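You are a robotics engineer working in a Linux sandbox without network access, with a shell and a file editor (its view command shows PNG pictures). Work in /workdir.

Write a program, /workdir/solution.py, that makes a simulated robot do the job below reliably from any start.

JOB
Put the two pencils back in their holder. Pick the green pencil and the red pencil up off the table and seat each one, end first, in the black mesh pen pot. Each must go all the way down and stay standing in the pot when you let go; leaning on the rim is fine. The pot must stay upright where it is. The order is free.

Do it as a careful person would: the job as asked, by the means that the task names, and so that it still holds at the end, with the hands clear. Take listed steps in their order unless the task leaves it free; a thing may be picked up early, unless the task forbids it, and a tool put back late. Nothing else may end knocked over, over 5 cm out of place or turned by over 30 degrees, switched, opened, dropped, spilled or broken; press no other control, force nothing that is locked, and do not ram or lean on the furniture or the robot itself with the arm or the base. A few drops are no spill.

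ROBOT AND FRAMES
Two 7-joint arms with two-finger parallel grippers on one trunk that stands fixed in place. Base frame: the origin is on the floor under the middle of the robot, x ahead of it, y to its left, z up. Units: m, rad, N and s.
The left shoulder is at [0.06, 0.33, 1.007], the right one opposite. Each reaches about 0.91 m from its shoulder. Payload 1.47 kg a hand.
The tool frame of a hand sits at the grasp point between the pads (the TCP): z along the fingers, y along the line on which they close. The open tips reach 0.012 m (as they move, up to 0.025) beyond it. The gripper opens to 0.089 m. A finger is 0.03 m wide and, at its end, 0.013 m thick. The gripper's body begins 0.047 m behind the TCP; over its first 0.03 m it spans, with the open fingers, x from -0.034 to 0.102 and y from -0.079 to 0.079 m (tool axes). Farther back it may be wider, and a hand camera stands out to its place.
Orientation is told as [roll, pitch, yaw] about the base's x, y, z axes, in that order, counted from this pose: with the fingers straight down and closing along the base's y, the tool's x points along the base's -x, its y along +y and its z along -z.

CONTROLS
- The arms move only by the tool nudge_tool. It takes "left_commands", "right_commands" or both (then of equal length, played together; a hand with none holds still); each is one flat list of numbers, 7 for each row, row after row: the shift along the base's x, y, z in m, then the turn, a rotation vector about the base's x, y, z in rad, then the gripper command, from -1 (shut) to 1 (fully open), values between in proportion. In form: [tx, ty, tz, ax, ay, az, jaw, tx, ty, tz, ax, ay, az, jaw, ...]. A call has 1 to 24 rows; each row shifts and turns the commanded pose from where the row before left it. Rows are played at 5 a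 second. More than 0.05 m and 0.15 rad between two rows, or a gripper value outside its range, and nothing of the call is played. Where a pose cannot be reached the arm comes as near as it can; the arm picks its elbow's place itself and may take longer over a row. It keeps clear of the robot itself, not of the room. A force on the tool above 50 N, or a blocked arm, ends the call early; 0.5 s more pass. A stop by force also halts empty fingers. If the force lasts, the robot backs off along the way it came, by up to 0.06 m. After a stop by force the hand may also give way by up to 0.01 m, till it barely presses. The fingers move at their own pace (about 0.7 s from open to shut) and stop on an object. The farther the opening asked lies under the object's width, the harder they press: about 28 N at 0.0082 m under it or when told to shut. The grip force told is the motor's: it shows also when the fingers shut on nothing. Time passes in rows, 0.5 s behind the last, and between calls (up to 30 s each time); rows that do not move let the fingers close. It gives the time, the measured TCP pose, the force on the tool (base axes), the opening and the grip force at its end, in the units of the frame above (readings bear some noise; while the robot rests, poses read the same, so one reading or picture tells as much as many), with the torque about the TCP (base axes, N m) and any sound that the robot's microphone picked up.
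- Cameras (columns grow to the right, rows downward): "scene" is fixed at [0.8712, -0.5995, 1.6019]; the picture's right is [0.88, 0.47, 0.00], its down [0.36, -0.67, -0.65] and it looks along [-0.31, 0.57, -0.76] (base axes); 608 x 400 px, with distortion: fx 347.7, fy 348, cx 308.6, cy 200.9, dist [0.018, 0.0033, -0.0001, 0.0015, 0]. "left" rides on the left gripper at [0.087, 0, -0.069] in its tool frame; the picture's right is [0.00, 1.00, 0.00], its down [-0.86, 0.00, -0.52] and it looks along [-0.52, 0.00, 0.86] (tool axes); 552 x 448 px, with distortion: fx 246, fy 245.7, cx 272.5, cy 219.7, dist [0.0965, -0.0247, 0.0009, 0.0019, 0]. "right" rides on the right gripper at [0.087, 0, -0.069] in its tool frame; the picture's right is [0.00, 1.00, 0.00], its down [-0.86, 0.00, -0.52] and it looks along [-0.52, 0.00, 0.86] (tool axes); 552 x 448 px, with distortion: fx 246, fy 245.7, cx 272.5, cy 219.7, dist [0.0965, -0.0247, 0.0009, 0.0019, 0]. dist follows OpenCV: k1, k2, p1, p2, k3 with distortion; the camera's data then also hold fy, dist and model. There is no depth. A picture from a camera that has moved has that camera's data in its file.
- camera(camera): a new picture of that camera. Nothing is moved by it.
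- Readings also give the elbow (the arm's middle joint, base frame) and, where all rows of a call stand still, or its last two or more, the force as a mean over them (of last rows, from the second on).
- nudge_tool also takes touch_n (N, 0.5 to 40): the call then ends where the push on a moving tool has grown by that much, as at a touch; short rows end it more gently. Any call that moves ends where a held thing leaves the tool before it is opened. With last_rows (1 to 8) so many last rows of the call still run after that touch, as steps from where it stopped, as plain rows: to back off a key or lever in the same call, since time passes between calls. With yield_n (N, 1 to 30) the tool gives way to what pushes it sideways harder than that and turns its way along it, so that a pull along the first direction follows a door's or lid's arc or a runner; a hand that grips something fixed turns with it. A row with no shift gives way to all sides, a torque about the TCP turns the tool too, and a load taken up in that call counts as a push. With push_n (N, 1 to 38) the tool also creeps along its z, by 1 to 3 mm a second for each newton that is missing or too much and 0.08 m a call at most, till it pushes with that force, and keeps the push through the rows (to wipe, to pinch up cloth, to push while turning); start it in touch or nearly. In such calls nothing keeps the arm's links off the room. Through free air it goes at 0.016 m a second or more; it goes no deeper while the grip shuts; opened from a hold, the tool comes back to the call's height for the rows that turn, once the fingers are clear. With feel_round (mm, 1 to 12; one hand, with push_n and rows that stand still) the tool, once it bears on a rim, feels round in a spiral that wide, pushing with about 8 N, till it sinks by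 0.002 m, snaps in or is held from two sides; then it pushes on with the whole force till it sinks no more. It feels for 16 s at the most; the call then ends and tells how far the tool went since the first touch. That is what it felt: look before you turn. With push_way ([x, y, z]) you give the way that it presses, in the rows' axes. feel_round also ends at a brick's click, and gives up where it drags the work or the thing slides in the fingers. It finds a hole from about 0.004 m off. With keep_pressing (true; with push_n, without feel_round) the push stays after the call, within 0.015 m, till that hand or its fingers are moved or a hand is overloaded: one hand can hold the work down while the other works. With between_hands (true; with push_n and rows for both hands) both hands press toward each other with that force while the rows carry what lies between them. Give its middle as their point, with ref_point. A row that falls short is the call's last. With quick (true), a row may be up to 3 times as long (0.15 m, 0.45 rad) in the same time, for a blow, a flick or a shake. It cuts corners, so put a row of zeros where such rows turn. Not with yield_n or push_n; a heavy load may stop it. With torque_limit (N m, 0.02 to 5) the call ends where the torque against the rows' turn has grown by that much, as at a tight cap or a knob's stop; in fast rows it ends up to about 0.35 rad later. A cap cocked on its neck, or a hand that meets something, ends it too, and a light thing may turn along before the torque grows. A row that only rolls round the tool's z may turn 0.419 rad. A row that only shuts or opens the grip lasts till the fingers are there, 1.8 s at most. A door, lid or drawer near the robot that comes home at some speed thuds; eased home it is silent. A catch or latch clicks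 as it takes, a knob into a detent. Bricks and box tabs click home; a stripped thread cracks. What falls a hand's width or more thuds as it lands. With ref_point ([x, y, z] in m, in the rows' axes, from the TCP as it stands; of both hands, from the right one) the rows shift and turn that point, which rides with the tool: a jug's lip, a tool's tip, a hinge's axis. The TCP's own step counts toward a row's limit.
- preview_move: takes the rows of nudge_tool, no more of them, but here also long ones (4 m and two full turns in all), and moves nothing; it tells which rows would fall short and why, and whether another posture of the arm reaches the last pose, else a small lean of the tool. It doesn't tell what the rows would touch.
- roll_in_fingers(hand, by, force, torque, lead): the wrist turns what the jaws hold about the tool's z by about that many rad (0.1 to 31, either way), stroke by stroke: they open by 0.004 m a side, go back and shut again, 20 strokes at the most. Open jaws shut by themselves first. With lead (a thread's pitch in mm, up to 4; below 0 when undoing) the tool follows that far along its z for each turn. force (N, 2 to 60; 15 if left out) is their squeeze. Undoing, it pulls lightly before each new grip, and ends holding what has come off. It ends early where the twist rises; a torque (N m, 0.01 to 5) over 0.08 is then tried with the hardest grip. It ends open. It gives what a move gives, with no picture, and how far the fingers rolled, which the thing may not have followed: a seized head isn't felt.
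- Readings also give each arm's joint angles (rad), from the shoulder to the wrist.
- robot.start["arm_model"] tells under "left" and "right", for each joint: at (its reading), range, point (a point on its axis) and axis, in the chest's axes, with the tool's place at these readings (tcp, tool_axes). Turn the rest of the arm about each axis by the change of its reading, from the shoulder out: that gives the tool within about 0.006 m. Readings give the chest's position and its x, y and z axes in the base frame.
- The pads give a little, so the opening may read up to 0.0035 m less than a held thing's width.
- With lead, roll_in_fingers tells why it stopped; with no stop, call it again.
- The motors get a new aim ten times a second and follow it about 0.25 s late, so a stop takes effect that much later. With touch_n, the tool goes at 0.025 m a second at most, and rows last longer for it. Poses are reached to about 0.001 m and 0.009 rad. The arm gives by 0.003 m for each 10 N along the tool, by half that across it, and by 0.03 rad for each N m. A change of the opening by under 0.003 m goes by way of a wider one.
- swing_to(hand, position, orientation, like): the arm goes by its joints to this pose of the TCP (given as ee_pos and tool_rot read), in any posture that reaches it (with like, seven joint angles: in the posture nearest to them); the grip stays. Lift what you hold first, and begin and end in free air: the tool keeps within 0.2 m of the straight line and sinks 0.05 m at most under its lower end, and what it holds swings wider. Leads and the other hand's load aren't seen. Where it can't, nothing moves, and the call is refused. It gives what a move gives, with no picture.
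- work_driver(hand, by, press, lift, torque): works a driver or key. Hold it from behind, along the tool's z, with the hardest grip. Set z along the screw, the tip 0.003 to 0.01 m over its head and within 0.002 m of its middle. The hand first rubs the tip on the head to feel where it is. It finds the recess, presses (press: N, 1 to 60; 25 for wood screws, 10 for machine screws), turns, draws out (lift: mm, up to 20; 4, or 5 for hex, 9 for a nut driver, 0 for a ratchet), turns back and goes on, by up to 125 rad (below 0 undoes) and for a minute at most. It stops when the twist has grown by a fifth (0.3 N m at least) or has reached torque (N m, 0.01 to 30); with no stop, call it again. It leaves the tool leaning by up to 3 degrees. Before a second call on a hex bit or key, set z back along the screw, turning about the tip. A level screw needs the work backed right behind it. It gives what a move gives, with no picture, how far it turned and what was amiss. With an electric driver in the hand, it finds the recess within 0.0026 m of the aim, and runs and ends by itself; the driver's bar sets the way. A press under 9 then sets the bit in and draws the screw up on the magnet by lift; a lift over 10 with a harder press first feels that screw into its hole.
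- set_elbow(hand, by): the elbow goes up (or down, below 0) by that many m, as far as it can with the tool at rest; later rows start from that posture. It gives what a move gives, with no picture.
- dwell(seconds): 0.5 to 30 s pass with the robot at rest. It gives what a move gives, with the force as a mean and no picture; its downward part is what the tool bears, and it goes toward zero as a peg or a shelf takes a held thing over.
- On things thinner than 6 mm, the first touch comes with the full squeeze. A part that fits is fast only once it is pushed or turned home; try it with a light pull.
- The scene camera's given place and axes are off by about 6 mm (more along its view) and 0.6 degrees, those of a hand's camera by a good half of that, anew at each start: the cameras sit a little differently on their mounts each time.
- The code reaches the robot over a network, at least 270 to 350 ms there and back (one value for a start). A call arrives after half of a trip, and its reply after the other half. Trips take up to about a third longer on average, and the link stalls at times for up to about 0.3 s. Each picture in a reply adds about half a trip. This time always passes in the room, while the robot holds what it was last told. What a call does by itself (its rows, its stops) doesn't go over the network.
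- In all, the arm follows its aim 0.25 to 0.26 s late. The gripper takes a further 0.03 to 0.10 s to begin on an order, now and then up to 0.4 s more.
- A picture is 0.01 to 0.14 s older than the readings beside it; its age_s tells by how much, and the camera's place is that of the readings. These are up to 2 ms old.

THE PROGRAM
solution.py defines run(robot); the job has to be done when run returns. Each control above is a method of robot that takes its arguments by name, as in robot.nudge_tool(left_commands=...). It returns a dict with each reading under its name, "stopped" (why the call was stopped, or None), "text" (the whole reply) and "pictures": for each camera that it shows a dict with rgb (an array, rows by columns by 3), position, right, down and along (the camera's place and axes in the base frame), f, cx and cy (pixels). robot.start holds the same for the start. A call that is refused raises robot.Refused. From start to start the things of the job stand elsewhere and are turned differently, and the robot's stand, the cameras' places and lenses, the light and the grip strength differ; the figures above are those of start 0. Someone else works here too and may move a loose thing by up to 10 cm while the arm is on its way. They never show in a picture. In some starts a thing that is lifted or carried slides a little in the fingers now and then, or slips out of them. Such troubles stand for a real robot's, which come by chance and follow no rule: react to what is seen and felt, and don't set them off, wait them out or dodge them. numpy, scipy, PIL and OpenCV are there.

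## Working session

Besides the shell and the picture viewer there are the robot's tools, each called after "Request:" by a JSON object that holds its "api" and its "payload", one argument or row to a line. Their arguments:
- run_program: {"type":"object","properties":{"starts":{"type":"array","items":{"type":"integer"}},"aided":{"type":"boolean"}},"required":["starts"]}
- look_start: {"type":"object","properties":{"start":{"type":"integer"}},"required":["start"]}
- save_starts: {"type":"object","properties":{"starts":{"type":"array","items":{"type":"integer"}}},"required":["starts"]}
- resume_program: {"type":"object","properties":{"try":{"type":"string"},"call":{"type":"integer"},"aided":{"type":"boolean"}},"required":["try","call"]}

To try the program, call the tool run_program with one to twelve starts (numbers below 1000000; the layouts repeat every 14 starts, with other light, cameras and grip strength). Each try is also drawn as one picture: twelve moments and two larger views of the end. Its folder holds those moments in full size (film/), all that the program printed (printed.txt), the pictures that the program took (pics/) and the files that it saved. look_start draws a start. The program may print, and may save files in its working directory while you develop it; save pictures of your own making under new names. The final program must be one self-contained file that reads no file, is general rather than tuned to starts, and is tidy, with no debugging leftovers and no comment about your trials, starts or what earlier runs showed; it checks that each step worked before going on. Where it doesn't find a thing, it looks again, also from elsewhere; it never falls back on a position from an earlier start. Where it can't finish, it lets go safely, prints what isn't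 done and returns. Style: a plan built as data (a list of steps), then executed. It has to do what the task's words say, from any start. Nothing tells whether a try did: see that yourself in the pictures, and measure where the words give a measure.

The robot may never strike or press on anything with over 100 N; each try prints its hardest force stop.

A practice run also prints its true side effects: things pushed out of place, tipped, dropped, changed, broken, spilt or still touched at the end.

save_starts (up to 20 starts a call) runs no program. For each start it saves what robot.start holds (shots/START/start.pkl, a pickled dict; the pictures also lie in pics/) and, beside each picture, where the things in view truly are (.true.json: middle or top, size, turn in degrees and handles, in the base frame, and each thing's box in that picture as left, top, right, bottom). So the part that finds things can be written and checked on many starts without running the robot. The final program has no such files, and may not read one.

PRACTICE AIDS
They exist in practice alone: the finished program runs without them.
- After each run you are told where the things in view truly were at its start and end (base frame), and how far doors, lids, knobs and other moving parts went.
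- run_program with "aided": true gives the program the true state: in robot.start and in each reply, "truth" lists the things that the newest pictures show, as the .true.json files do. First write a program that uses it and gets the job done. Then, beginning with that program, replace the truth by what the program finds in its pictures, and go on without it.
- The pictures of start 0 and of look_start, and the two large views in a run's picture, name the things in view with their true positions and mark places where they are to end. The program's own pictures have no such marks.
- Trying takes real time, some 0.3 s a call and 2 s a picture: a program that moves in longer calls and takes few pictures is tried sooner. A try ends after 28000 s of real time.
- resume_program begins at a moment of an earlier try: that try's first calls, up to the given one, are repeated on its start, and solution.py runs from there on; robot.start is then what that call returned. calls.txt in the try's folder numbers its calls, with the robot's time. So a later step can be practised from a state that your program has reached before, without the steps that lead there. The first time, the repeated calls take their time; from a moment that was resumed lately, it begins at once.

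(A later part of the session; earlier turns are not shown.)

```bash
cd /workdir/dev; cat d_body.py; cat z_debug.py; cat build.sh; cat brief.py
```

```text
# ---------------------------------------------------------------- moving

class Setback(Exception):
    """A step did not work."""


def other_hand(hand):
    return HANDS[1 - HANDS.index(hand)]


class Body:
    """The robot's controls in terms of poses, with its newest readings."""

    def __init__(self, robot):
        self.robot, self.now = robot, robot.start
        self.arms = {hand: Arm(robot.start, hand) for hand in HANDS}
        self.asked_gap = dict.fromkeys(HANDS, FULL_GAP)

    def pose(self, hand):
        axes = Rotation.from_euler("xyz", self.now[f"{hand}_tool_rot"]).as_matrix() @ DOWN_AXES
        return frame(axes, self.now[f"{hand}_ee_pos"])

    def joints(self, hand):
        return np.array(self.now[f"{hand}_joint angles"])

    def gap(self, hand):
        return self.now[f"{hand}_finger_gap"]

    def holds(self, hand):
        return self.asked_gap[hand] == 0 and PENCIL_RADIUS < self.gap(hand) < 2.5 * PENCIL_RADIUS

    def balls(self, hand):
        return self.arms[hand].balls(self.joints(hand)[None], FULL_GAP)[0]

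    def look(self, camera):
        return View(camera, self.robot.camera(camera=camera)["pictures"][camera])

    def is_at(self, hand, pose, slack):
        here = self.pose(hand)
        return (np.linalg.norm(here[:3, 3] - pose[:3, 3]) < slack
                and np.linalg.norm(turn_between(here, pose)) < 8 * slack)

    def rows(self, hand, way):
        jaw = np.full(len(way) - 1, 2 * self.asked_gap[hand] / FULL_GAP - 1)
        return np.column_stack([np.diff(way[:, :3, 3], axis=0), turn_between(way[:-1], way[1:]), jaw])

    def play(self, hand, poses, stride, **options):
        """Goes through the poses; returns why the hand was stopped, or None."""
        rows = self.rows(hand, densify([self.pose(hand), *poses], stride, 0.14))
        for part in np.array_split(rows, (len(rows) + 23) // 24):
            self.now = self.robot.nudge_tool(**{f"{hand}_commands": part.ravel().tolist()}, **options)
            if self.now["stopped"]:
                return self.now["stopped"]
        return None

    def move(self, hand, poses, stride=0.03):
        """Goes through the poses in free air."""
        stopped = self.play(hand, poses, stride)
        if stopped or not self.is_at(hand, poses[-1], 0.008):
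            raise Setback(stopped or f"the {hand} hand did not get where it was sent")

    def feel(self, hand, poses, stride, push):
        """Goes slowly through the poses; returns whether the hand was stopped on the way."""
        return bool(self.play(hand, poses, stride, touch_n=push))

    def grip(self, hand, gap):
        if gap != self.asked_gap[hand]:
            self.asked_gap[hand] = gap
            for _ in range(3):
                if not self.play(hand, [self.pose(hand)] * 3, 1.0) and self.gap(hand) > gap - 0.005:
                    return
            raise Setback(f"the {hand} fingers did not move as asked")

    def can_follow(self, hand, poses):
        """Asks the robot whether its arm would follow the poses from where it is."""
        picks = np.unique(np.linspace(0, len(poses) - 1, 24).round().astype(int))
        rows = self.rows(hand, np.array([self.pose(hand), *np.array(poses)[picks]]))
        reply = self.robot.preview_move(**{f"{hand}_commands": rows.ravel().tolist()})
        return "fall short" not in reply["text"]

    def swing(self, hand, joints, world):
        """Goes to a posture by the joints, if that way is free; returns whether the arm is there."""
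        arm = self.arms[hand]
        if np.abs(joints - self.joints(hand)).max() < 0.05:
            return True
        balls = arm.balls(np.linspace(self.joints(hand), joints, 30), FULL_GAP)
        gaps = np.minimum(world.berth(balls), gap_between(balls, self.balls(other_hand(hand))))
        if gaps.min() < min(0.02, gaps[0] - 0.002):
            return False
        pose = arm.chain(joints[None])[2][0]
        angles = Rotation.from_matrix(pose[:3, :3] @ DOWN_AXES).as_euler("xyz")
        try:
            self.now = self.robot.swing_to(hand=hand, position=pose[:3, 3].tolist(),
                                           orientation=angles.tolist(), like=joints.tolist())
        except self.robot.Refused:
            return False
        return not self.now["stopped"] and self.is_at(hand, pose, 0.015)


# ---- development wrapper
import pickle as _pickle
_run = run
import builtins as _b
_lines = []
def print(*a, **k):
    _lines.append(' '.join(str(x) for x in a))
    if _lines[-1].startswith(('Not done', 'Done')): _b.print(_lines[-1][:130])
class _Spy:
    def __init__(self, robot):
        self._r = robot; self.start = robot.start; self.Refused = robot.Refused; self.n = 0; self.log = []; self.last = None
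    def __getattr__(self, name):
        f = getattr(self._r, name)
        def call(**k):
            self.n += 1
            try: r = f(**k)
            except self._r.Refused as e:
                print(f'   [{self.n}] {name} REFUSED', e); self.n -= 1; raise
            tr = [o for o in r.get('truth', []) if o['name'] in ('pencil', 'pen pot')]
            if name == 'camera':
                print(f'   [{self.n}] camera', k['camera'], [(o['name'][-3:], o['centre'], o['yaw'], o['tilt']) for o in tr])
                p = r['pictures'][k['camera']]
                self.log.append(dict(n=self.n, camera=k['camera'], truth=tr, now=self.last, position=np.array(p['position'])))
            elif name == 'preview_move': print(f'   [{self.n}] preview', r['text'])
            else:
                h = k.get('hand') or ('left' if 'left_commands' in k else 'right')
                self.last = {a: b for a, b in r.items() if a not in ('pictures', 'text', 'truth')}
                extra = {a: b for a, b in r.items() if not a.startswith(('left', 'right', 'chest')) and not a.startswith('stopped') and a not in ('pictures', 'text', 'truth', 'time')}
                print(f'   [{self.n}] t={r["time"]} {name} {h} rows={len(k.get(h+"_commands", []))//7}', r[h + '_ee_pos'], 'gap', r[h + '_finger_gap'], r[h + '_finger_force'], 'F', r[h+'_force'], 'q', np.round(r[h + '_joint angles'], 2), (r['stopped'] or '')[:110], extra or '')
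            return r
        return call
def _wrap(name, fmt):
    f = globals()[name]
    def g(*a, **k):
        r = f(*a, **k); print('      ' + name, fmt(a, r)); return r
    globals()[name] = g
_wrap('find_lying', lambda a, r: f'{a[0].camera} {a[1]} {r[0]:.2f} {r[1].middle[:2]} {np.degrees(bearing(r[1].way)):.0f}')
_wrap('find_pot', lambda a, r: f'{a[0].camera} {r[0]:.2f} {r[1][:2]}')
_wrap('find_held', lambda a, r: f'{r[0]:.2f} off {r[1].distance_to(a[3]):.4f} mid {r[1].middle} prior {a[3].middle}')
_wrap('find_standing', lambda a, r: f'{a[1]} {r[0]:.2f} {None if r[1] is None else r[1].middle}')
_begin = Job.begin
def _b2(self, route):
    if route: print('      route', route.hand, route.grasp, route.goal)
    return _begin(self, route)
Job.begin = _b2
def run(robot):
    np.set_printoptions(precision=4, suppress=True, linewidth=200)
    spy = _Spy(robot)
    try: _run(spy)
    except Exception:
        import traceback; print(traceback.format_exc()); _b.print(traceback.format_exc()[-400:])
    finally:
        _pickle.dump(spy.log, open('log.pkl', 'wb')); open('debug.txt', 'w').write('\n'.join(_lines) + '\n')
#!/bin/sh
cd /workdir/dev
if [ "$1" = final ]; then cat a_geo.py b_plan.py c_see.py d_body.py e_job.py > ../solution.py
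else cat a_geo.py b_plan.py c_see.py d_body.py e_job.py z_debug.py > ../solution.py; fi
python -m pyflakes ../solution.py 2>/dev/null || python -c "import ast;ast.parse(open('/workdir/solution.py').read())"
import sys,re,glob,os
ROUTES=os.environ.get('R')
for d in sys.argv[1:]:
  for dd in sorted(glob.glob(f'/workdir/runs/{d}')):
    print('==',dd); prev=[]
    L=open(dd+'/debug.txt').read().split('\n')
    for i,l in enumerate(L):
        if l.startswith('      route') and ROUTES: print(re.sub(r'np.float64|array|\s\s+|way=[^)]*\), |(?<=\.\d\d)\d+|route|Grasp|=','',l)[:120])
        if l.startswith(('Setback','Not done','Traceback')):
            st=[x for x in L[:i] if 'pencil: ' in x][-1:] 
            mv=[x for x in L[:i] if re.match(r'   \[\d+\] t=',x)][-1:]
            cam=[x for x in L[:i] if 'camera' in x and x.count("'cil'")==2][-1:]; cam2=[x for x in L[i:] if 'camera' in x and x.count("'cil'")==2][:1]
            why='DROP' if ('left the tool' in l or 'not in the fingers' in l) else l[9:70]
            after=re.findall(r"'cil', (\[[^]]*\])",cam2[0]) if cam2 else None
            print('  !',st[0].replace('pencil: ','') if st else '',why,re.sub(r' t=.*rows=\d+| gap.*','',mv[0][3:]) if mv else '','->',after and st and after[st[0].startswith('red')])
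            for c in (cam+cam2 if ROUTES else []): print('       ',re.sub(r"['(),]|cil|pot",'',c[c.index('[('):]))
```

```bash
cd /workdir/dev; cat e_job.py
```

```text
# ---------------------------------------------------------------- the job

MOST_ATTEMPTS = 30
SEARCH_AIMS = ((0.72, 0.25), (0.85, 0.08), (0.65, 0.45))    # for the left hand; mirrored for the right


class Job:
    """The state of the work, the steps that a plan is made of, and what they need."""

    def __init__(self, robot):
        self.body, self.world = Body(robot), World()
        self.fresh_views = [View(*entry) for entry in robot.start["pictures"].items()]
        self.table_map = TableMap(self.fresh_views, self.world.table)
        self.pot_sightings = {}
        self.failed_grasps = []
        self.route = self.held = self.picked_from = None
        self.watching = False

    @property
    def hand(self):
        return self.route.hand

    @property
    def arm(self):
        return self.body.arms[self.hand]

    # ---- getting about

    def go(self, poses, stride=0.03):
        """Moves the working hand through free air, if the model shows the way to be free."""
        trail = follow(self.arm, self.body.joints(self.hand), densify([self.body.pose(self.hand), *poses], 0.03, 0.2))
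        if trail is None:
            raise Setback("the way is out of reach")
        gaps = self.world.clearance(self.arm.balls(trail, self.body.asked_gap[self.hand]))
        if gaps.min() < min(0, gaps[0]) - 0.003:
            raise Setback("the way is not free")
        self.body.move(self.hand, poses, stride)

    def rise(self, hand):
        """Takes an empty hand up to where it may swing, and opens it wide."""
        for _ in range(2):
            pose = self.body.pose(hand)
            height = self.world.table + TRAVEL_HEIGHT - pose[2, 3]
            if height > 0.01:
                self.body.play(hand, [above(self.body.arms[hand], pose, share * (height + 0.02))
                                      for share in (0.3, 0.6, 1.0)], 0.025)
        self.body.grip(hand, FULL_GAP)

    def travel(self, hand, joints):
        """Swings an empty hand to a posture, straight or by the parked one; returns whether it got there."""
        self.rise(hand)
        return (self.body.swing(hand, joints, self.world)
                or self.body.swing(hand, PARKED, self.world) and self.body.swing(hand, joints, self.world))

    def park(self):
        """Draws both hands back; returns whether they got there."""
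        waiting = [hand for hand in HANDS if not self.travel(hand, PARKED)]
        return all(self.travel(hand, PARKED) for hand in waiting)

    def post(self, hand, aim, dip, shunned=(), route=None):
        """Sends a hand to where its camera looks at a point; returns whether it got there."""
        busy = self.body.balls(other_hand(hand))
        busy = np.vstack([busy, route.swept]) if route else busy
        postures = lookouts(self.body.arms[hand], self.world, aim, dip, busy, shunned, route)
        return any(self.travel(hand, joints) for joints in itertools.islice(postures, 3))

    def post_watcher(self, shunned=()):
        return self.post(other_hand(self.hand), self.world.pot + 0.13 * UP, 0.45, shunned, self.route)

    # ---- looking

    def note_pot(self, camera, place):
        """Takes the pot to be at the mean of the cameras' newest sightings that agree with this one."""
        self.pot_sightings = {name: old for name, old in self.pot_sightings.items()
                              if name != "scene" and np.linalg.norm(old - place) < 0.016} | {camera: place}
        before, self.world.pot = self.world.pot, np.mean(list(self.pot_sightings.values()), 0)
        self.world.standing = {colour: stick.moved(frame(np.eye(3), self.world.pot - before))
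                               for colour, stick in self.world.standing.items()}

    def sight_pot(self, view):
        score, place = find_pot(view, self.world.table, self.world.pot)
        if score > POT_FAINT:
            self.note_pot(view.camera, place)
        return score > POT_FAINT

    def watch_pot(self):
        """Finds the pot with the idle hand's camera, from another side if need be; returns that view."""
        shunned = []
        for _ in range(3):
            view = self.body.look(other_hand(self.hand))
            if self.sight_pot(view):
                return view
            shunned.append(view.eye)
            self.post_watcher(shunned)
        raise Setback("the pot is not in sight")

    def sight_pencil(self, colour):
        """The lying pencil as the working hand's camera shows it, or None; the other camera checks the pot."""
        view = self.body.look(self.hand)
        self.sight_pot(self.body.look(other_hand(self.hand)))
        score, stick = find_lying(view, colour, self.world.table, self.world.lying[colour].middle)
        return stick if score > PENCIL_FAINT else None

    def vantages(self):
        """Batches of views of the table, each from other places than those before."""
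        if self.fresh_views:
            views, self.fresh_views = self.fresh_views, None
            yield views
        eyes, scene = [], ["scene"]
        for aim in (None, SEARCH_AIMS[0], None, *SEARCH_AIMS[1:]):
            if aim is None and self.world.pot is None:
                continue
            for hand, side in zip(HANDS, (1, -1)):
                if aim is None:
                    self.post(hand, self.world.pot + 0.08 * UP, 0.55, eyes)
                else:
                    self.post(hand, np.array([aim[0], side * aim[1], self.world.table]), 0.9, eyes)
                eyes.append(carried(self.body.pose(hand), [CAMERA_PLACE])[0])
            yield [self.body.look(camera) for camera in (*HANDS, *scene)]
            scene = []

    def survey(self):
        """Finds the pot and the pencils, each in two views that agree; looks on until it has them all."""
        world, views, pots, stripes = self.world, [], [], {colour: [] for colour in COLOURS}
        for batch in self.vantages():
            views += batch
            pots += [find for find in ((view, *find_pot(view, world.table)) for view in batch) if find[1] > POT_FAINT]
            sightings = agreed(pots, lambda a, b: np.linalg.norm(a - b))
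            for view, _, place in reversed(sightings[:2]):
                self.note_pot(view.camera, place)
            world.lying, world.standing = {}, {}
            for colour in COLOURS:
                finds = ((view, *find_lying(view, colour, world.table)) for view in batch)
                stripes[colour] += [find for find in finds if find[1] > PENCIL_FAINT]
                lying = agreed(stripes[colour], Stick.distance_to)
                score, stick = find_standing(views, colour, world.pot) if sightings else (0, None)
                if len(lying) > 1 and lying[1][1] > score:
                    world.lying[colour] = lying[0][2]
                elif score > STANDING_FAINT:
                    world.standing[colour] = stick
            if len(sightings) > 1 and len(world.lying) + len(world.standing) == len(COLOURS):
                return
        if not sightings:
            raise Setback("the pot is not to be found")

    # ---- choosing

    def bias(self, hand, grasp):
        """A cost on grasps like those that have failed."""
        return sum(0.5 for old_hand, old in self.failed_grasps if
                   (old_hand, old.tilt, old.flip) == (hand, grasp.tilt, grasp.flip) and old.way @ grasp.way > 0.9)

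    def free_places(self, colour):
        shoulder = min((arm.shoulder for arm in self.body.arms.values()),
                       key=lambda point: np.linalg.norm(point - self.world.pot))
        return self.table_map.free_places(self.world, colour, shoulder)

    def seat_route(self, colour):
        return next(seat_routes(self.body.arms, colour, self.world, self.bias), None)

    def relay_route(self, colour):
        return next(relay_routes(self.body.arms, colour, self.world, self.free_places(colour), self.bias), None)

    def deliver(self, options, bias):
        """Carries the held pencil to the hover of the best goal that the arm can get to from here."""
        body, joints = self.body, self.body.joints(self.hand)
        idle = body.balls(other_hand(self.hand))
        ranked = sorted(((cost + bias(goal) + 0.12 * np.abs(hover - joints).sum(), goal, hover)
                         for cost, goal, hover in options(self.arm, self.held, self.world)), key=first)
        for _, goal, hover in ranked[:40]:
            trip = delivery(self.arm, joints, goal, hover, self.held, self.world)
            if (trip and gap_between(self.arm.balls(np.vstack(trip[1:]), PICK_GAP), idle).min() > 0
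                    and body.can_follow(self.hand, trip[0][1:])):
                at_goal = self.arm.balls(trip[2][::2], PICK_GAP).reshape(-1, 4)
                self.route = replace(self.route, goal=goal, swept=at_goal, at_goal=at_goal)
                body.move(self.hand, trip[0][1:])
                return self.check_hold()
        raise Setback("there is no way to the goal with this hold")

    def check_hold(self):
        if not self.body.holds(self.hand):
            raise Setback("the pencil is not in the fingers")

    # ---- the steps

    def choose_seat(self, colour):
        self.begin(colour in self.world.lying and self.seat_route(colour))

    def choose_relay(self, colour):
        self.begin(colour in self.world.lying and self.relay_route(colour))

    def begin(self, route):
        """Brings the working hand high over the pencil, and the other to where it watches the pot."""
        if not route:
            raise Setback("there is no route for the pencil")
        self.route = route
        self.watching = self.post_watcher()
        if not (self.watching and self.travel(self.hand, route.entry)):
            if not (self.park() and self.travel(self.hand, route.entry)):
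                raise Setback("the hand could not get over the pencil")
            self.watching = self.post_watcher()

    def approach(self, colour):
        """Comes down astride the pencil, looking on the way and following it if it has moved.

        A close look that disagrees sends the hand up for a better one, which then decides.
        """
        body, hand, grasp, lying = self.body, self.hand, self.route.grasp, self.world.lying
        doubted = False
        for _ in range(5):
            self.go([above(self.arm, grasp.pose(lying[colour]), LOOK_HEIGHT)])
            body.grip(hand, FULL_GAP)
            seen = self.sight_pencil(colour)
            if seen is None:
                raise Setback("the pencil is not where it was seen")
            moved, lying[colour] = seen.distance_to(lying[colour]), seen
            if moved > 0.03:
                doubted = False
                continue
            pose = self.checked_grasp(colour)
            body.grip(hand, PICK_GAP)
            self.go([above(self.arm, pose, LOOK_HEIGHT)])
            if body.feel(hand, [above(self.arm, pose, 0.05), shifted(pose, 0.014 * UP)], 0.005, 4):
                raise Setback("something is under the fingers")
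            close = self.sight_pencil(colour)
            if close and close.distance_to(seen) < 0.012:
                lying[colour] = close
                return
            if doubted and moved < 0.012:
                return
            doubted = True
            self.go([above(self.arm, pose, LOOK_HEIGHT)])
        raise Setback("the pencil could not be placed between the fingers")

    def checked_grasp(self, colour):
        """The pose of the chosen grasp, if it still works where the things are now."""
        pose = self.route.grasp.pose(self.world.lying[colour])
        joints, reached = self.arm.solve(pose[None], self.body.joints(self.hand)[None])
        if not reached[0] or self.world.clearance(self.arm.balls(joints, PICK_GAP))[0] < -0.003:
            raise Setback("the chosen grasp no longer fits")
        return pose

    def take(self, colour):
        """Feels for the table, shuts the fingers on the pencil and lifts it."""
        body, hand, stick = self.body, self.hand, self.world.lying[colour]
        pose = self.checked_grasp(colour)
        body.move(hand, [shifted(pose, 0.013 * UP)])
        if not body.feel(hand, [shifted(pose, -0.01 * UP)], 0.0015, 3):
            raise Setback("the fingers felt no table")
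        self.held, self.picked_from = self.route.grasp.held(stick), self.route.grasp.aligned(stick)
        body.grip(hand, 0)
        self.check_hold()
        del self.world.lying[colour]
        body.move(hand, [above(self.arm, body.pose(hand), LIFT_HEIGHT)], 0.015)
        self.check_hold()

    def carry(self, colour, tried=()):
        """Brings the pencil upright over the pot, to another side of it than those tried."""
        planned = self.route.goal
        self.sight_pot(self.body.look(other_hand(self.hand)))
        self.deliver(seat_options, lambda seat: abs(seat.heading - planned.heading) + 2 * tried.count(seat.aside))
        self.watching = self.watching or self.post_watcher()

    def aim(self, colour, tried=()):
        """Looks at the pot and at how the pencil sits in the fingers, until the one is over the other."""
        for _ in range(4):
            pose, view = self.body.pose(self.hand), self.watch_pot()
            score, seen = find_held(view, colour, pose, self.held)
            if score > PENCIL_FAINT and seen.distance_to(self.held) > 0.008:
                self.held = seen
            hover = self.route.goal.hover(self.held, self.world)
            if self.body.is_at(self.hand, hover, 0.012):
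                return self.body.move(self.hand, [hover])
            self.carry(colour, tried)
        raise Setback("the pencil could not be brought over the pot")

    def lower(self, colour):
        """Lowers the pencil until it stands on the pot's floor.

        A touch at another depth than the floor's is believed only if it comes again at another spot.
        """
        body, hand, tried, touches = self.body, self.hand, [], []
        for _ in range(4):
            seated, top, pot = self.route.goal.pose(self.held, self.world), body.pose(hand), self.world.pot
            touched = False
            for height, stride, push in ((0.06, 0.003, 3), (0.018, 0.003, 3), (-0.02, 0.0015, 2)):
                touched = body.feel(hand, [shifted(seated, height * UP)], stride, push)
                self.check_hold()
                self.watch_pot()
                in_place = np.linalg.norm(self.world.pot - pot) < 0.016
                if touched or not in_place:
                    break
            height = body.pose(hand)[2, 3] - seated[2, 3]
            if touched and in_place and height < 0.045:
                if height < 0.016 or any(abs(height - earlier) < 0.003 for earlier in touches):
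                    return
                touches.append(height)
            if in_place:
                tried.append(self.route.goal.aside)
            body.move(hand, [top], 0.015)
            self.carry(colour, tried)
            self.aim(colour, tried)
        raise Setback("the pencil did not go down to the pot's floor")

    def lay_down(self, colour):
        """Lays the held pencil on a free part of the table, best at the place planned or where it lay."""
        wanted = self.route.goal.place if isinstance(self.route.goal, Rest) else self.picked_from
        places = [(cost + 3, stick) for cost, stick in self.free_places(colour)] + [(0, wanted)]
        self.deliver(functools.partial(rest_options, places), lambda rest: 0)
        pose = self.route.goal.pose(self.held, self.world)
        if not (self.body.feel(self.hand, [shifted(pose, 0.012 * UP)], 0.004, 3)
                or self.body.feel(self.hand, [shifted(pose, -0.01 * UP)], 0.0015, 3)):
            raise Setback("the fingers felt no table")

    def release(self, colour):
        """Opens the fingers and draws the hand away."""
        self.body.grip(self.hand, PICK_GAP)
        self.body.play(self.hand, self.route.goal.retreat(self.body.pose(self.hand)), 0.02)
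        self.rise(self.hand)

    def confirm_lying(self, colour):
        self.route = None
        self.survey()
        if colour not in self.world.lying:
            raise Setback("the pencil is not seen on the table")

    def confirm_standing(self, colour):
        self.world.standing[colour] = self.held.moved(self.route.goal.pose(self.held, self.world))
        self.route = None
        self.survey()
        if colour not in self.world.standing:
            raise Setback("the pencil is not seen standing in the pot")

    # ---- after a setback

    def recover(self):
        """Puts down what is held and takes the working hand up and out of the way."""
        if not self.route:
            return
        body, hand = self.body, self.hand
        self.failed_grasps.append((hand, self.route.grasp))
        if body.holds(hand):
            try:
                self.put_back()
            except Setback:
                if body.holds(hand):
                    pose = body.pose(hand)
                    body.feel(hand, [shifted(pose, (self.world.table - pose[2, 3]) * UP)], 0.003, 3)
        body.grip(hand, max(PICK_GAP, body.asked_gap[hand]))
        self.rise(hand)
        self.route = None

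    def put_back(self):
        """Draws the held pencil out of the pot, if it is in there, and lays it on the table."""
        pose = self.body.pose(self.hand)
        foot = self.held.moved(pose).foot
        if np.linalg.norm((foot - self.world.pot)[:2]) < POT_RADIUS + 0.01:
            self.body.move(self.hand, [shifted(pose, max(self.world.skyline + 0.035 - foot[2], 0) * UP)], 0.015)
        self.lay_down(self.route.colour)


@dataclass
class Step:
    action: Callable
    colour: str


RELAY = (Job.choose_relay, Job.approach, Job.take, Job.lay_down, Job.release, Job.confirm_lying)
SEAT = (Job.choose_seat, Job.approach, Job.take, Job.carry, Job.aim, Job.lower, Job.release, Job.confirm_standing)


def make_plan(job):
    """The steps for the pencils that lie within reach, the one nearest to the pot first."""
    world, plan = job.world, []
    for colour in sorted(world.lying, key=lambda name: world.pot_gap(world.lying[name].balls())):
        actions = SEAT if job.seat_route(colour) else RELAY + SEAT if job.relay_route(colour) else ()
        plan += [Step(action, colour) for action in actions]
    return plan


def run(robot):
    job, idle_attempts = Job(robot), 0
    for _ in range(MOST_ATTEMPTS):
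        plan = []
        try:
            job.recover()
            job.survey()
            plan = make_plan(job)
            for step in plan:
                print(f"{step.colour} pencil: {step.action.__name__}")
                step.action(job, step.colour)
        except (Setback, robot.Refused) as trouble:
            print(f"Setback: {trouble}")
        idle_attempts = 0 if plan else idle_attempts + 1
        if len(job.world.standing) == len(COLOURS) or idle_attempts == 2:
            break
    undone = [f"the {colour} pencil is not in the pot" for colour in COLOURS if colour not in job.world.standing]
    try:
        job.recover()
        if not job.park():
            raise Setback("the way back is not free")
    except (Setback, robot.Refused) as trouble:
        undone.append(f"the hands are not drawn back ({trouble})")
    print("Not done: " + "; ".join(undone) if undone else "Done: both pencils stand in the pot.")
```

```bash
cd /workdir; ls runs | tail -15; tail -25 runs/008_start16/debug.txt | cut -c1-260
```

```text
007_start2
007_start20
007_start9
008_start16
008_start17
008_start19
008_start21
008_start22
008_start23
008_start24
008_start25
008_start26
008_start27
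008_start28
008_start29
   [66] t=161.2 nudge_tool right rows=3 [0.5814, 0.0423, 1.0073] gap 0.0886 0.1 F [0.4, -0.4, -0.3] q [ 1.76  0.66 -1.17  1.76 -0.29  0.71  1.36]  
red pencil: confirm_standing
   [67] t=162.6 swing_to left rows=0 [0.6653, 0.218, 1.0066] gap 0.0885 0.0 F [0.9, 0.0, -0.1] q [-0.13  0.44  0.2   1.43  0.41  1.25  1.56]  
   [68] camera left [('cil', [0.689, 0.011, 0.835], 136.0, 67), ('pot', [0.676, 0.02, 0.809], 20.0, 0), ('cil', [0.68, 0.003, 0.836], 134.0, 55)]
   [69] camera right [('cil', [0.689, 0.011, 0.835], 136.0, 67), ('pot', [0.676, 0.02, 0.809], 20.0, 0), ('cil', [0.68, 0.003, 0.836], 134.0, 55)]
   [70] camera scene [('cil', [0.689, 0.011, 0.835], 136.0, 67), ('pot', [0.676, 0.02, 0.809], 20.0, 0), ('cil', [0.68, 0.003, 0.836], 134.0, 55)]
      find_pot left 0.59 [0.678 0.02 ]
      find_pot right 0.27 [0.676 0.022]
      find_pot scene 0.56 [0.666 0.008]
      find_lying left green 0.86 [ 0.7472 -0.2433] 107
      find_lying right green 0.99 [ 0.7232 -0.0011] 146
      find_lying scene green 0.22 [0.9272 0.289 ] 0
      find_pot left 0.57 [0.679 0.019]
      find_pot right 0.29 [0.677 0.021]
      find_pot scene 0.53 [0.665 0.009]
      find_standing green 0.81 [0.6888 0.0123 0.8328]
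      find_lying left red 0.89 [ 0.7299 -0.2619] 106
      find_lying right red 0.90 [ 0.7109 -0.0127] 142
      find_lying scene red 0.35 [0.6515 0.0544] 64
      find_pot left 0.57 [0.679 0.019]
      find_pot right 0.29 [0.677 0.021]
      find_pot scene 0.53 [0.665 0.009]
      find_standing red 0.75 [0.6794 0.0028 0.8349]
   [71] t=171.7 swing_to left rows=0 [0.4523, 0.4304, 1.1449] gap 0.0885 0.1 F [-0.9, -0.3, 0.3] q [-0.23 -0.25 -0.02  1.8  -0.    1.56  0.01]  
Not done: the hands are not drawn back (the way back is not free)
```

```bash
cd /workdir; python dev/brief.py '008_start22' '008_start25' '008_start23' '008_start26'; grep -n -B28 -A3 "not seen standing" runs/008_start22/debug.txt | cut -c1-240
```

```text
== /workdir/runs/008_start22
  ! green confirm_standing the pencil is not seen standing in the pot [37] [0.6876, -0.3245, 1.0061] -> [0.794, 0.124, 0.835]
  ! green approach the pencil is not where it was seen [51] [0.8158, 0.2471, 0.8978] -> [0.794, 0.124, 0.835]
== /workdir/runs/008_start25
  ! green carry DROP [54] [0.6507, 0.071, 0.9105] -> [0.681, 0.075, 0.764]
  ! green carry DROP [80] [0.6781, -0.0392, 1.0369] -> [0.704, 0.0, 0.764]
  ! green carry DROP [104] [0.6896, 0.0219, 0.954] -> [0.703, -0.003, 0.764]
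  ! red approach the way is out of reach [169] [0.693, -0.2618, 0.8925] -> [0.693, -0.163, 0.835]
== /workdir/runs/008_start23
  ! red lower the pot is not in sight [91] [0.6729, 0.1668, 1.076] -> [0.706, -0.445, 0.764]
== /workdir/runs/008_start26
  ! red lower the pot is not in sight [70] [0.7352, 0.2326, 1.0358] -> [0.783, -0.381, 0.764]
  ! red lower the pot is not in sight [130] [0.7354, 0.2327, 1.0355] -> [0.817, -0.328, 0.764]
83-      find_lying right red 0.32 [1.0547 0.3878] 48
84-      find_lying scene red 0.97 [ 0.6709 -0.3562] 37
85-      find_pot left 0.62 [0.774 0.142]
86-      find_pot right 0.51 [0.778 0.126]
87-      find_pot scene 0.49 [0.782 0.14 ]
88-      find_standing red 0.00 [0.7649 0.1367 0.8416]
89-   [36] t=89.2 swing_to left rows=0 [0.6553, 0.2001, 1.0059] gap 0.0888 0.1 F [-0.2, 1.0, -0.3] q [ 0.14  0.54  0.07  1.19  0.02  1.46 -2.27]  
90-   [37] t=91.8 swing_to right rows=0 [0.6876, -0.3245, 1.0061] gap 0.0891 0.1 F [0.3, 0.9, -0.5] q [ 0.06  0.61 -0.05  1.08 -0.04  1.49  2.01]  
91-   [38] camera left [('cil', [0.794, 0.124, 0.835], 169.0, 60), ('pot', [0.781, 0.13, 0.809], 24.0, 0), ('cil', [0.673, -0.357, 0.764], -143.0, 0)]
92-   [39] camera right [('cil', [0.794, 0.124, 0.835], 169.0, 60), ('pot', [0.781, 0.13, 0.809], 24.0, 0), ('cil', [0.673, -0.357, 0.764], -143.0, 0)]
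93-      find_pot left 0.58 [0.78  0.124]
94-      find_pot right 0.10 [ 1.058 -0.142]
95-      find_lying left green 0.84 [0.9078 0.0983] 170
96-      find_lying right green 0.81 [0.7805 0.1854] 58
97-      find_pot left 0.62 [0.774 0.142]
98-      find_pot right 0.51 [0.778 0.126]
99-      find_pot scene 0.49 [0.782 0.14 ]
100-      find_pot left 0.58 [0.78  0.124]
101-      find_pot right 0.00 [0.81  0.172]
102-      find_standing green 0.87 [0.7852 0.1376 0.8353]
103-      find_lying left red 0.24 [1.0628 0.0733] 175
104-      find_lying right red 0.92 [ 0.6684 -0.3578] 37
105-      find_pot left 0.62 [0.774 0.142]
106-      find_pot right 0.51 [0.778 0.126]
107-      find_pot scene 0.49 [0.782 0.14 ]
108-      find_pot left 0.58 [0.78  0.124]
109-      find_pot right 0.00 [0.81  0.172]
110-      find_standing red 0.00 [0.7649 0.1367 0.8416]
111:Setback: the pencil is not seen standing in the pot
112-   [40] t=102.9 swing_to left rows=0 [0.7208, 0.3325, 1.0075] gap 0.0888 0.1 F [0.6, -0.1, -0.4] q [-0.28  0.63  0.18  1.14  0.38  1.32  1.63]  
113-   [41] t=105.5 swing_to right rows=0 [0.6856, -0.036, 1.0064] gap 0.0891 0.0 F [-1.2, -0.1, 1.1] q [0.24 0.5  0.14 1.4  0.32 0.91 2.25]  
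114-   [42] camera left [('cil', [0.794, 0.124, 0.835], 169.0, 60), ('pot', [0.781, 0.13, 0.809], 24.0, 0), ('cil', [0.673, -0.357, 0.764], -143.0, 0)]
```

```bash
cd /workdir; sed -n 66,83p runs/008_start22/debug.txt | cut -c1-240; echo ....;  sed -n 111,175p runs/008_start22/debug.txt | cut -c1-200
```

```text
green pencil: confirm_standing
   [31] t=75.7 swing_to left rows=0 [0.7241, 0.3184, 1.0065] gap 0.0888 0.1 F [-0.7, 0.2, -0.1] q [-0.26  0.65  0.2   1.12  0.36  1.33  1.64]  
   [32] t=77.3 swing_to right rows=0 [0.683, -0.0489, 1.0063] gap 0.0891 0.0 F [-0.5, -0.6, 0.0] q [0.24 0.47 0.13 1.45 0.34 0.9  2.22]  
   [33] camera left [('cil', [0.794, 0.124, 0.835], 169.0, 60), ('pot', [0.781, 0.13, 0.809], 24.0, 0), ('cil', [0.673, -0.357, 0.764], -143.0, 0)]
   [34] camera right [('cil', [0.794, 0.124, 0.835], 169.0, 60), ('pot', [0.781, 0.13, 0.809], 24.0, 0), ('cil', [0.673, -0.357, 0.764], -143.0, 0)]
   [35] camera scene [('cil', [0.794, 0.124, 0.835], 169.0, 60), ('pot', [0.781, 0.13, 0.809], 24.0, 0), ('cil', [0.673, -0.357, 0.764], -143.0, 0)]
      find_pot left 0.62 [0.774 0.142]
      find_pot right 0.51 [0.778 0.126]
      find_pot scene 0.49 [0.782 0.14 ]
      find_lying left green 0.87 [ 0.8858 -0.0676] 125
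      find_lying right green 0.87 [0.9353 0.2919] 39
      find_lying scene green 0.90 [0.7974 0.2023] 47
      find_pot left 0.62 [0.774 0.142]
      find_pot right 0.51 [0.778 0.126]
      find_pot scene 0.49 [0.782 0.14 ]
      find_standing green 0.85 [0.7849 0.1387 0.8349]
      find_lying left red 0.32 [1.0696 0.3557] 10
      find_lying right red 0.32 [1.0547 0.3878] 48
....
Setback: the pencil is not seen standing in the pot
   [40] t=102.9 swing_to left rows=0 [0.7208, 0.3325, 1.0075] gap 0.0888 0.1 F [0.6, -0.1, -0.4] q [-0.28  0.63  0.18  1.14  0.38  1.32  1.63]  
   [41] t=105.5 swing_to right rows=0 [0.6856, -0.036, 1.0064] gap 0.0891 0.0 F [-1.2, -0.1, 1.1] q [0.24 0.5  0.14 1.4  0.32 0.91 2.25]  
   [42] camera left [('cil', [0.794, 0.124, 0.835], 169.0, 60), ('pot', [0.781, 0.13, 0.809], 24.0, 0), ('cil', [0.673, -0.357, 0.764], -143.0, 0)]
   [43] camera right [('cil', [0.794, 0.124, 0.835], 169.0, 60), ('pot', [0.781, 0.13, 0.809], 24.0, 0), ('cil', [0.673, -0.357, 0.764], -143.0, 0)]
   [44] camera scene [('cil', [0.794, 0.124, 0.835], 169.0, 60), ('pot', [0.781, 0.13, 0.809], 24.0, 0), ('cil', [0.673, -0.357, 0.764], -143.0, 0)]
      find_pot left 0.59 [0.774 0.142]
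      find_pot right 0.54 [0.778 0.128]
      find_pot scene 0.56 [0.782 0.14 ]
      find_lying left green 0.89 [ 0.8868 -0.0712] 125
      find_lying right green 0.87 [0.9336 0.2855] 38
      find_lying scene green 0.88 [0.7979 0.2028] 47
      find_pot left 0.58 [0.774 0.143]
      find_pot right 0.55 [0.778 0.127]
      find_pot scene 0.55 [0.782 0.141]
      find_standing green 0.80 [0.7874 0.1296 0.8357]
      find_lying left red 0.26 [0.9115 0.3294] 11
      find_lying right red 0.34 [1.0473 0.3726] 46
      find_lying scene red 0.97 [ 0.6709 -0.3562] 37
      find_pot left 0.58 [0.774 0.143]
      find_pot right 0.55 [0.778 0.127]
      find_pot scene 0.55 [0.782 0.141]
      find_standing red 0.00 [0.7676 0.1338 0.8417]
   [45] t=117.6 swing_to left rows=0 [0.6554, 0.1999, 1.0059] gap 0.0888 0.0 F [-0.3, -0.3, 0.8] q [ 0.14  0.53  0.08  1.19  0.02  1.46 -2.28]  
   [46] t=120.2 swing_to right rows=0 [0.6692, -0.3137, 1.0055] gap 0.0891 0.1 F [0.2, 1.1, 0.3] q [ 0.09  0.53 -0.07  1.2  -0.02  1.46  2.28]  
   [47] camera left [('cil', [0.794, 0.124, 0.835], 169.0, 60), ('pot', [0.781, 0.13, 0.809], 24.0, 0), ('cil', [0.673, -0.357, 0.764], -143.0, 0)]
   [48] camera right [('cil', [0.794, 0.124, 0.835], 169.0, 60), ('pot', [0.781, 0.13, 0.809], 24.0, 0), ('cil', [0.673, -0.357, 0.764], -143.0, 0)]
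      find_pot left 0.58 [0.78  0.124]
      find_pot right 0.15 [ 0.474 -0.292]
      find_lying left green 0.83 [0.9078 0.0984] 170
      find_lying right green 0.99 [0.7982 0.2016] 53
      find_pot left 0.58 [0.774 0.143]
      find_pot right 0.55 [0.778 0.127]
      find_pot scene 0.55 [0.782 0.141]
      find_pot left 0.57 [0.78  0.123]
      find_pot right 0.13 [0.78  0.117]
      find_standing green 0.86 [0.7872 0.1306 0.8353]
      find_lying left red 0.27 [1.0638 0.0733] 175
      find_lying right red 0.91 [ 0.669  -0.3571] 37
      find_pot left 0.58 [0.774 0.143]
      find_pot right 0.55 [0.778 0.127]
      find_pot scene 0.55 [0.782 0.141]
      find_pot left 0.57 [0.78  0.123]
      find_pot right 0.13 [0.78  0.117]
      find_standing red 0.00 [0.7676 0.1338 0.8417]
green pencil: choose_relay
      route left Grasp(way=array([0.5971, 0.8022, 0.    ]), tilt=0.5, flip=-1, back=0.14, skew=-0.66) Rest(place=Stick(top=array([0.63 , 0.146, 0.764]), foot=array([ 0.63 , -0.026,  0.764])))
   [49] t=132.4 swing_to right rows=0 [0.612, -0.0449, 1.1241] gap 0.0891 0.0 F [-0.3, 0.6, -0.6] q [0.37 0.23 0.07 1.42 0.14 1.15 2.7 ]  
   [50] t=134.2 swing_to left rows=0 [0.7608, 0.2522, 1.0393] gap 0.0888 0.0 F [-0.4, 0.0, 0.2] q [ 0.26  0.47 -0.14  1.38 -0.18  0.84 -2.62]  
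green pencil: approach
   [51] t=136.4 nudge_tool left rows=6 [0.8158, 0.2471, 0.8978] gap 0.0888 0.0 F [-0.3, 0.6, 0.5] q [ 0.23  0.79 -0.12  1.27 -0.21  0.63 -2.57]  
   [52] camera left [('cil', [0.794, 0.124, 0.835], 169.0, 60), ('pot', [0.781, 0.13, 0.809], 24.0, 0), ('cil', [0.673, -0.357, 0.764], -143.0, 0)]
   [53] camera right [('cil', [0.794, 0.124, 0.835], 169.0, 60), ('pot', [0.781, 0.13, 0.809], 24.0, 0), ('cil', [0.673, -0.357, 0.764], -143.0, 0)]
      find_pot right 0.50 [0.778 0.129]
      find_lying left green 0.31 [0.7111 0.2347] 6
Setback: the pencil is not where it was seen
   [54] t=139.7 nudge_tool left rows=6 [0.8008, 0.2488, 1.0207] gap 0.0888 0.1 F [0.3, 0.4, 0.5] q [ 0.24  0.64 -0.13  1.18 -0.17  0.87 -2.63]  
   [55] t=145.6 swing_to left rows=0 [0.7237, 0.3267, 1.0068] gap 0.0888 0.1 F [0.3, 0.1, 0.3] q [-0.25  0.64  0.17  1.12  0.38  1.34  1.63]  
   [56] t=148.1 swing_to right rows=0 [0.6858, -0.0404, 1.007] gap 0.0891 0.0 F [-0.8, 0.3, 0.1] q [0.26 0.49 0.12 1.41 0.32 0.92 2.25]  
   [57] camera left [('cil', [0.794, 0.124, 0.835], 169.0, 60), ('pot', [0.781, 0.13, 0.809], 24.0, 0), ('cil', [0.673, -0.357, 0.764], -143.0, 0)]
   [58] camera right [('cil', [0.794, 0.124, 0.835], 169.0, 60), ('pot', [0.781, 0.13, 0.809], 24.0, 0), ('cil', [0.673, -0.357, 0.764], -143.0, 0)]
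   [59] camera scene [('cil', [0.794, 0.124, 0.835], 169.0, 60), ('pot', [0.781, 0.13, 0.809], 24.0, 0), ('cil', [0.673, -0.357, 0.764], -143.0, 0)]
      find_pot left 0.61 [0.774 0.142]
      find_pot right 0.54 [0.778 0.128]
      find_pot scene 0.56 [0.78 0.14]
```

```bash
cd /workdir; grep -n -B45 "way is out of reach" runs/008_start25/debug.txt | cut -c1-200
```

```text
330-      find_pot right 0.61 [ 0.686 -0.154]
331-      find_pot scene 0.44 [ 0.684 -0.148]
332-      find_standing green 0.84 [ 0.705  -0.1402  0.8385]
333-      find_lying left red 0.78 [ 0.755  -0.2869] 128
334-      find_lying right red 0.67 [ 0.6757 -0.089 ] 70
335-      find_lying scene red 0.74 [ 0.6821 -0.1002] 61
336-      find_pot left 0.44 [ 0.686 -0.138]
337-      find_pot right 0.61 [ 0.686 -0.154]
338-      find_pot scene 0.44 [ 0.684 -0.148]
339-      find_standing red 0.69 [ 0.6962 -0.1367  0.8337]
340-   [161] camera left [('cil', [0.704, -0.146, 0.837], 25.0, 56), ('pot', [0.687, -0.147, 0.809], -6.0, 0), ('cil', [0.7, -0.139, 0.835], -156.0, 68)]
341-   [162] camera right [('cil', [0.704, -0.146, 0.837], 25.0, 56), ('pot', [0.687, -0.147, 0.809], -6.0, 0), ('cil', [0.7, -0.139, 0.835], -156.0, 68)]
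342-   [163] camera scene [('cil', [0.704, -0.146, 0.837], 25.0, 56), ('pot', [0.687, -0.147, 0.809], -6.0, 0), ('cil', [0.7, -0.139, 0.835], -156.0, 68)]
343-      find_pot left 0.43 [ 0.686 -0.138]
344-      find_pot right 0.61 [ 0.686 -0.154]
345-      find_pot scene 0.44 [ 0.684 -0.148]
346-      find_lying left green 0.11 [ 0.7909 -0.3353] 116
347-      find_lying right green 0.83 [0.7515 0.0832] 70
348-      find_lying scene green 0.71 [ 0.6825 -0.1216] 62
349-      find_pot left 0.43 [ 0.686 -0.138]
350-      find_pot right 0.61 [ 0.686 -0.154]
351-      find_pot scene 0.44 [ 0.684 -0.148]
352-      find_standing green 0.85 [ 0.7029 -0.1424  0.8362]
353-      find_lying left red 0.79 [ 0.7555 -0.2878] 128
354-      find_lying right red 0.67 [ 0.677  -0.0852] 70
355-      find_lying scene red 0.74 [ 0.6821 -0.1001] 61
356-      find_pot left 0.43 [ 0.686 -0.138]
357-      find_pot right 0.61 [ 0.686 -0.154]
358-      find_pot scene 0.44 [ 0.684 -0.148]
359-      find_standing red 0.70 [ 0.6962 -0.1367  0.8337]
360-red pencil: choose_seat
361-      route right Grasp(way=array([-0.3405, -0.9402, -0.    ]), tilt=0.0, flip=-1, back=0.027, skew=0.0) Seat(heading=np.float64(0.286014592018493), lean=0.2, aside=0.016)
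362-   [164] t=342.5 swing_to left rows=0 [0.6454, 0.136, 1.0707] gap 0.0888 0.1 F [0.5, 0.0, 0.9] q [-0.01  0.33  0.18  1.46  0.53  1.23  1.71]  
363-   [165] t=345.9 swing_to right rows=0 [0.6347, -0.0589, 1.0345] gap 0.0888 0.0 F [0.2, 0.5, -0.6] q [ 0.41  0.63  0.06  0.96 -0.04  1.55 -0.77]  
364-red pencil: approach
365-   [166] t=348.0 nudge_tool right rows=6 [0.686, -0.0358, 0.8981] gap 0.0888 0.7 F [-0.7, 1.2, 1.5] q [ 0.41  0.91  0.06  0.89 -0.05  1.34 -0.76]  
366-   [167] camera right [('cil', [0.704, -0.146, 0.837], 25.0, 56), ('pot', [0.687, -0.147, 0.809], -6.0, 0), ('cil', [0.7, -0.139, 0.835], -156.0, 68)]
367-   [168] camera left [('cil', [0.704, -0.146, 0.837], 25.0, 56), ('pot', [0.687, -0.147, 0.809], -6.0, 0), ('cil', [0.7, -0.139, 0.835], -156.0, 68)]
368-      find_pot left 0.09 [ 0.682 -0.138]
369-      find_lying right red 0.81 [ 0.7334 -0.313 ] 117
370-   [169] t=352.4 nudge_tool right rows=8 [0.693, -0.2618, 0.8925] gap 0.0888 0.0 F [-0.2, -0.8, -0.4] q [ 0.02  0.65  0.13  1.35 -0.09  1.15 -1.89]  
371-   [170] camera right [('cil', [0.688, -0.17, 0.839], -40.0, 68), ('pot', [0.687, -0.147, 0.809], -6.0, 0), ('cil', [0.693, -0.163, 0.835], 133.0, 55)]
372-   [171] camera left [('cil', [0.688, -0.17, 0.839], -40.0, 68), ('pot', [0.687, -0.147, 0.809], -6.0, 0), ('cil', [0.693, -0.163, 0.835], 133.0, 55)]
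373-      find_pot left 0.48 [ 0.686 -0.138]
374-      find_lying right red 0.92 [ 0.7293 -0.1508] 161
375:Setback: the way is out of reach
```

```bash
cd /workdir; grep -n -B22 "not in sight" runs/008_start23/debug.txt | cut -c1-200;  grep -n -m1 -B22 "not in sight" runs/008_start26/debug.txt | cut -c1-200; cat dev/mont.py; ls runs/008_start26/pics | head -5
```

```text
152-      find_pot left 0.62 [ 0.68   -0.0091]
153-      find_held 0.63 off 0.0010 mid [-0.046  -0.      0.0208] prior [-0.046  0.     0.021]
154-   [78] t=158.3 nudge_tool right rows=1 [0.6817, 0.0031, 1.0771] gap 0.0068 27.9 F [0.1, 0.2, -0.3] q [ 0.87  0.49 -0.14  1.55 -1.51  1.08  1.99]  
155-red pencil: lower
156-   [79] t=163.3 nudge_tool right rows=21 [0.6812, 0.0034, 1.0156] gap 0.0068 27.4 F [-0.7, -0.4, 0.9] q [ 0.88  0.56 -0.15  1.6  -1.56  1.07  2.12]  
157-   [80] t=168.1 nudge_tool right rows=20 [0.6815, 0.0035, 0.9581] gap 0.0068 27.5 F [1.0, -0.5, 0.1] q [ 0.88  0.65 -0.15  1.61 -1.6   1.07  2.23]  
158-   [81] camera left [('cil', [0.692, -0.027, 0.835], 149.0, 58), ('pot', [0.68, -0.018, 0.809], -154.0, 0), ('cil', [0.694, -0.002, 0.915], 157.0, 79)]
159-      find_pot left 0.59 [ 0.68   -0.0086]
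160-   [82] t=172.5 nudge_tool right rows=15 [0.6806, 0.003, 0.9143] gap 0.0068 28.1 F [1.0, 0.2, -0.2] q [ 0.88  0.73 -0.16  1.6  -1.63  1.07  2.31]  
161-   [83] camera left [('cil', [0.692, -0.027, 0.835], 149.0, 58), ('pot', [0.68, -0.018, 0.809], -154.0, 0), ('cil', [0.693, -0.002, 0.87], 158.0, 79)]
162-      find_pot left 0.50 [ 0.678  -0.0103]
163-   [84] t=176.4 nudge_tool right rows=13 [0.6798, 0.003, 0.8952] gap 0.0068 27.5 F [0.6, -0.6, 0.4] q [ 0.87  0.77 -0.13  1.59 -1.64  1.09  2.34]  
164-   [85] t=178.2 nudge_tool right rows=13 [0.6798, 0.0031, 0.8925] gap 0.0068 28.1 F [0.2, -0.1, 0.7] q [ 0.87  0.77 -0.13  1.59 -1.64  1.09  2.35] stopped in row 4 (right hand): the force on the t
165-   [86] camera left [('cil', [0.692, -0.027, 0.835], 149.0, 58), ('pot', [0.68, -0.018, 0.809], -154.0, 0), ('cil', [0.692, -0.002, 0.849], 157.0, 79)]
166-      find_pot left 0.07 [ 0.679  -0.0091]
167-   [87] t=183.7 swing_to left rows=0 [0.6682, 0.3571, 1.123] gap 0.089 0.0 F [0.7, 0.4, -0.2] q [-0.78  0.84  0.62  1.06  0.96  1.76 -1.81]  
168-   [88] camera left [('cil', [0.693, -0.027, 0.835], 149.0, 58), ('pot', [0.681, -0.018, 0.809], -154.0, 0), ('cil', [0.692, -0.002, 0.849], 155.0, 79)]
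169-      find_pot left 0.11 [ 0.681  -0.0171]
170-   [89] t=189.4 swing_to left rows=0 [0.5718, 0.348, 1.1142] gap 0.089 0.0 F [0.5, 1.2, 0.3] q [-0.44  0.06  0.15  1.65  0.57  1.45  1.49]  
171-   [90] camera left [('cil', [0.693, -0.027, 0.835], 148.0, 58), ('pot', [0.681, -0.018, 0.809], -155.0, 0), ('cil', [0.692, -0.002, 0.849], 155.0, 79)]
172-      find_pot left 0.09 [ 0.677  -0.0091]
173-   [91] t=192.1 swing_to left rows=0 [0.6729, 0.1668, 1.076] gap 0.089 0.1 F [-0.6, -0.7, -0.3] q [-0.    0.54  0.2   1.06  0.27  1.48  1.74]  
174:Setback: the pot is not in sight
144-   [57] camera left [('cil', [0.777, 0.004, 0.836], -20.0, 67), ('pot', [0.762, 0.01, 0.809], -37.0, 0), ('cil', [0.77, 0.035, 1.028], 155.0, 84)]
145-      find_pot left 0.57 [0.759 0.023]
146-      find_held 0.57 off 0.0007 mid [-0.04    0.      0.0325] prior [-0.0401  0.      0.0321]
147-   [58] t=136.1 nudge_tool right rows=1 [0.7524, 0.0446, 1.078] gap 0.0066 27.5 F [0.6, -0.2, 0.5] q [ 1.22  1.06 -1.09  1.06 -0.36  0.75  1.41]  
148-red pencil: lower
149-   [59] t=141.2 nudge_tool right rows=21 [0.7511, 0.0444, 1.0157] gap 0.0066 27.5 F [-0.2, 0.3, -0.1] q [ 1.26  1.13 -1.1   1.15 -0.38  0.68  1.52]  
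150-   [60] t=146.0 nudge_tool right rows=20 [0.7523, 0.0442, 0.9542] gap 0.0066 27.8 F [0.1, 0.1, 0.0] q [ 1.26  1.22 -1.1   1.18 -0.38  0.63  1.62]  
151-   [61] camera left [('cil', [0.777, 0.004, 0.836], -20.0, 67), ('pot', [0.762, 0.01, 0.809], -37.0, 0), ('cil', [0.77, 0.036, 0.905], 155.0, 84)]
152-      find_pot left 0.54 [0.761 0.023]
153-   [62] t=150.2 nudge_tool right rows=14 [0.7514, 0.0446, 0.9155] gap 0.0066 27.5 F [0.3, 1.1, 0.1] q [ 1.26  1.28 -1.1   1.19 -0.38  0.59  1.68]  
154-   [63] camera left [('cil', [0.777, 0.004, 0.836], -20.0, 67), ('pot', [0.762, 0.01, 0.809], -37.0, 0), ('cil', [0.769, 0.037, 0.866], 155.0, 84)]
155-      find_pot left 0.35 [0.759 0.021]
156-   [64] t=154.3 nudge_tool right rows=14 [0.7507, 0.0444, 0.8993] gap 0.0066 27.5 F [0.6, 0.8, 1.0] q [ 1.26  1.31 -1.09  1.19 -0.38  0.59  1.7 ] stopped in row 14 (right hand): the force on the t
157-   [65] camera left [('cil', [0.777, 0.004, 0.836], -20.0, 67), ('pot', [0.762, 0.01, 0.809], -37.0, 0), ('cil', [0.768, 0.037, 0.85], 155.0, 84)]
158-      find_pot left 0.12 [0.759 0.023]
159-   [66] t=157.5 swing_to left rows=0 [0.7331, 0.2477, 1.0141] gap 0.0883 0.1 F [0.1, 0.8, 0.0] q [-0.68  1.    0.79  1.21  0.86  1.32 -1.93]  
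160-   [67] camera left [('cil', [0.777, 0.004, 0.836], -20.0, 67), ('pot', [0.762, 0.01, 0.809], -37.0, 0), ('cil', [0.769, 0.037, 0.85], 155.0, 84)]
161-      find_pot left 0.15 [ 0.753 -0.063]
162-   [68] t=164.1 swing_to left rows=0 [0.622, 0.3713, 1.1141] gap 0.0883 0.2 F [-0.7, -0.8, -0.3] q [-0.44  0.22  0.17  1.46  0.54  1.43  1.59]  
163-   [69] camera left [('cil', [0.777, 0.004, 0.836], -20.0, 67), ('pot', [0.762, 0.01, 0.809], -38.0, 0), ('cil', [0.768, 0.037, 0.85], 156.0, 84)]
164-      find_pot left 0.05 [ 0.815 -0.099]
165-   [70] t=166.9 swing_to left rows=0 [0.7352, 0.2326, 1.0358] gap 0.0883 0.1 F [0.3, 0.5, -1.3] q [-0.17  0.76  0.25  0.89  0.4   1.45  1.65]  
166:Setback: the pot is not in sight
import sys,glob,cv2,numpy as np,os
d=sys.argv[1]; fs=sorted(glob.glob(f'/workdir/runs/{d}*/pics/*.png'))
fs=[f for f in fs if not os.path.basename(f).startswith('000')]
if len(sys.argv)>2:
    lo,hi=map(int,sys.argv[2].split('-')); fs=[f for f in fs if lo<=int(os.path.basename(f)[:3])<=hi]
cols=int(sys.argv[3]) if len(sys.argv)>3 else 3
sc=float(sys.argv[4]) if len(sys.argv)>4 else 1
ims=[]
for f in fs:
    im=cv2.imread(f); c=np.zeros((448,552,3),np.uint8)
    if im.shape[1]>552: im=cv2.resize(im,(552,363),interpolation=cv2.INTER_AREA)
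    c[:im.shape[0],:im.shape[1]]=im; cv2.putText(c,os.path.basename(f)[:-4],(5,20),0,0.7,(0,255,255),2); ims.append(c)
while len(ims)%cols: ims.append(ims[0]*0)
m=np.vstack([np.hstack(ims[i:i+cols]) for i in range(0,len(ims),cols)])
cv2.imwrite('/workdir/m0.png',cv2.resize(m,None,fx=sc,fy=sc,interpolation=cv2.INTER_AREA))
000_left.json
000_left.png
000_right.json
000_right.png
000_scene.json
```

```bash
cd /workdir; python dev/mont.py 008_start26 61-69 3 1; cp m0.png m1.png; python dev/mont.py 008_start23 81-90 3 1
```

```text
(no output)
```

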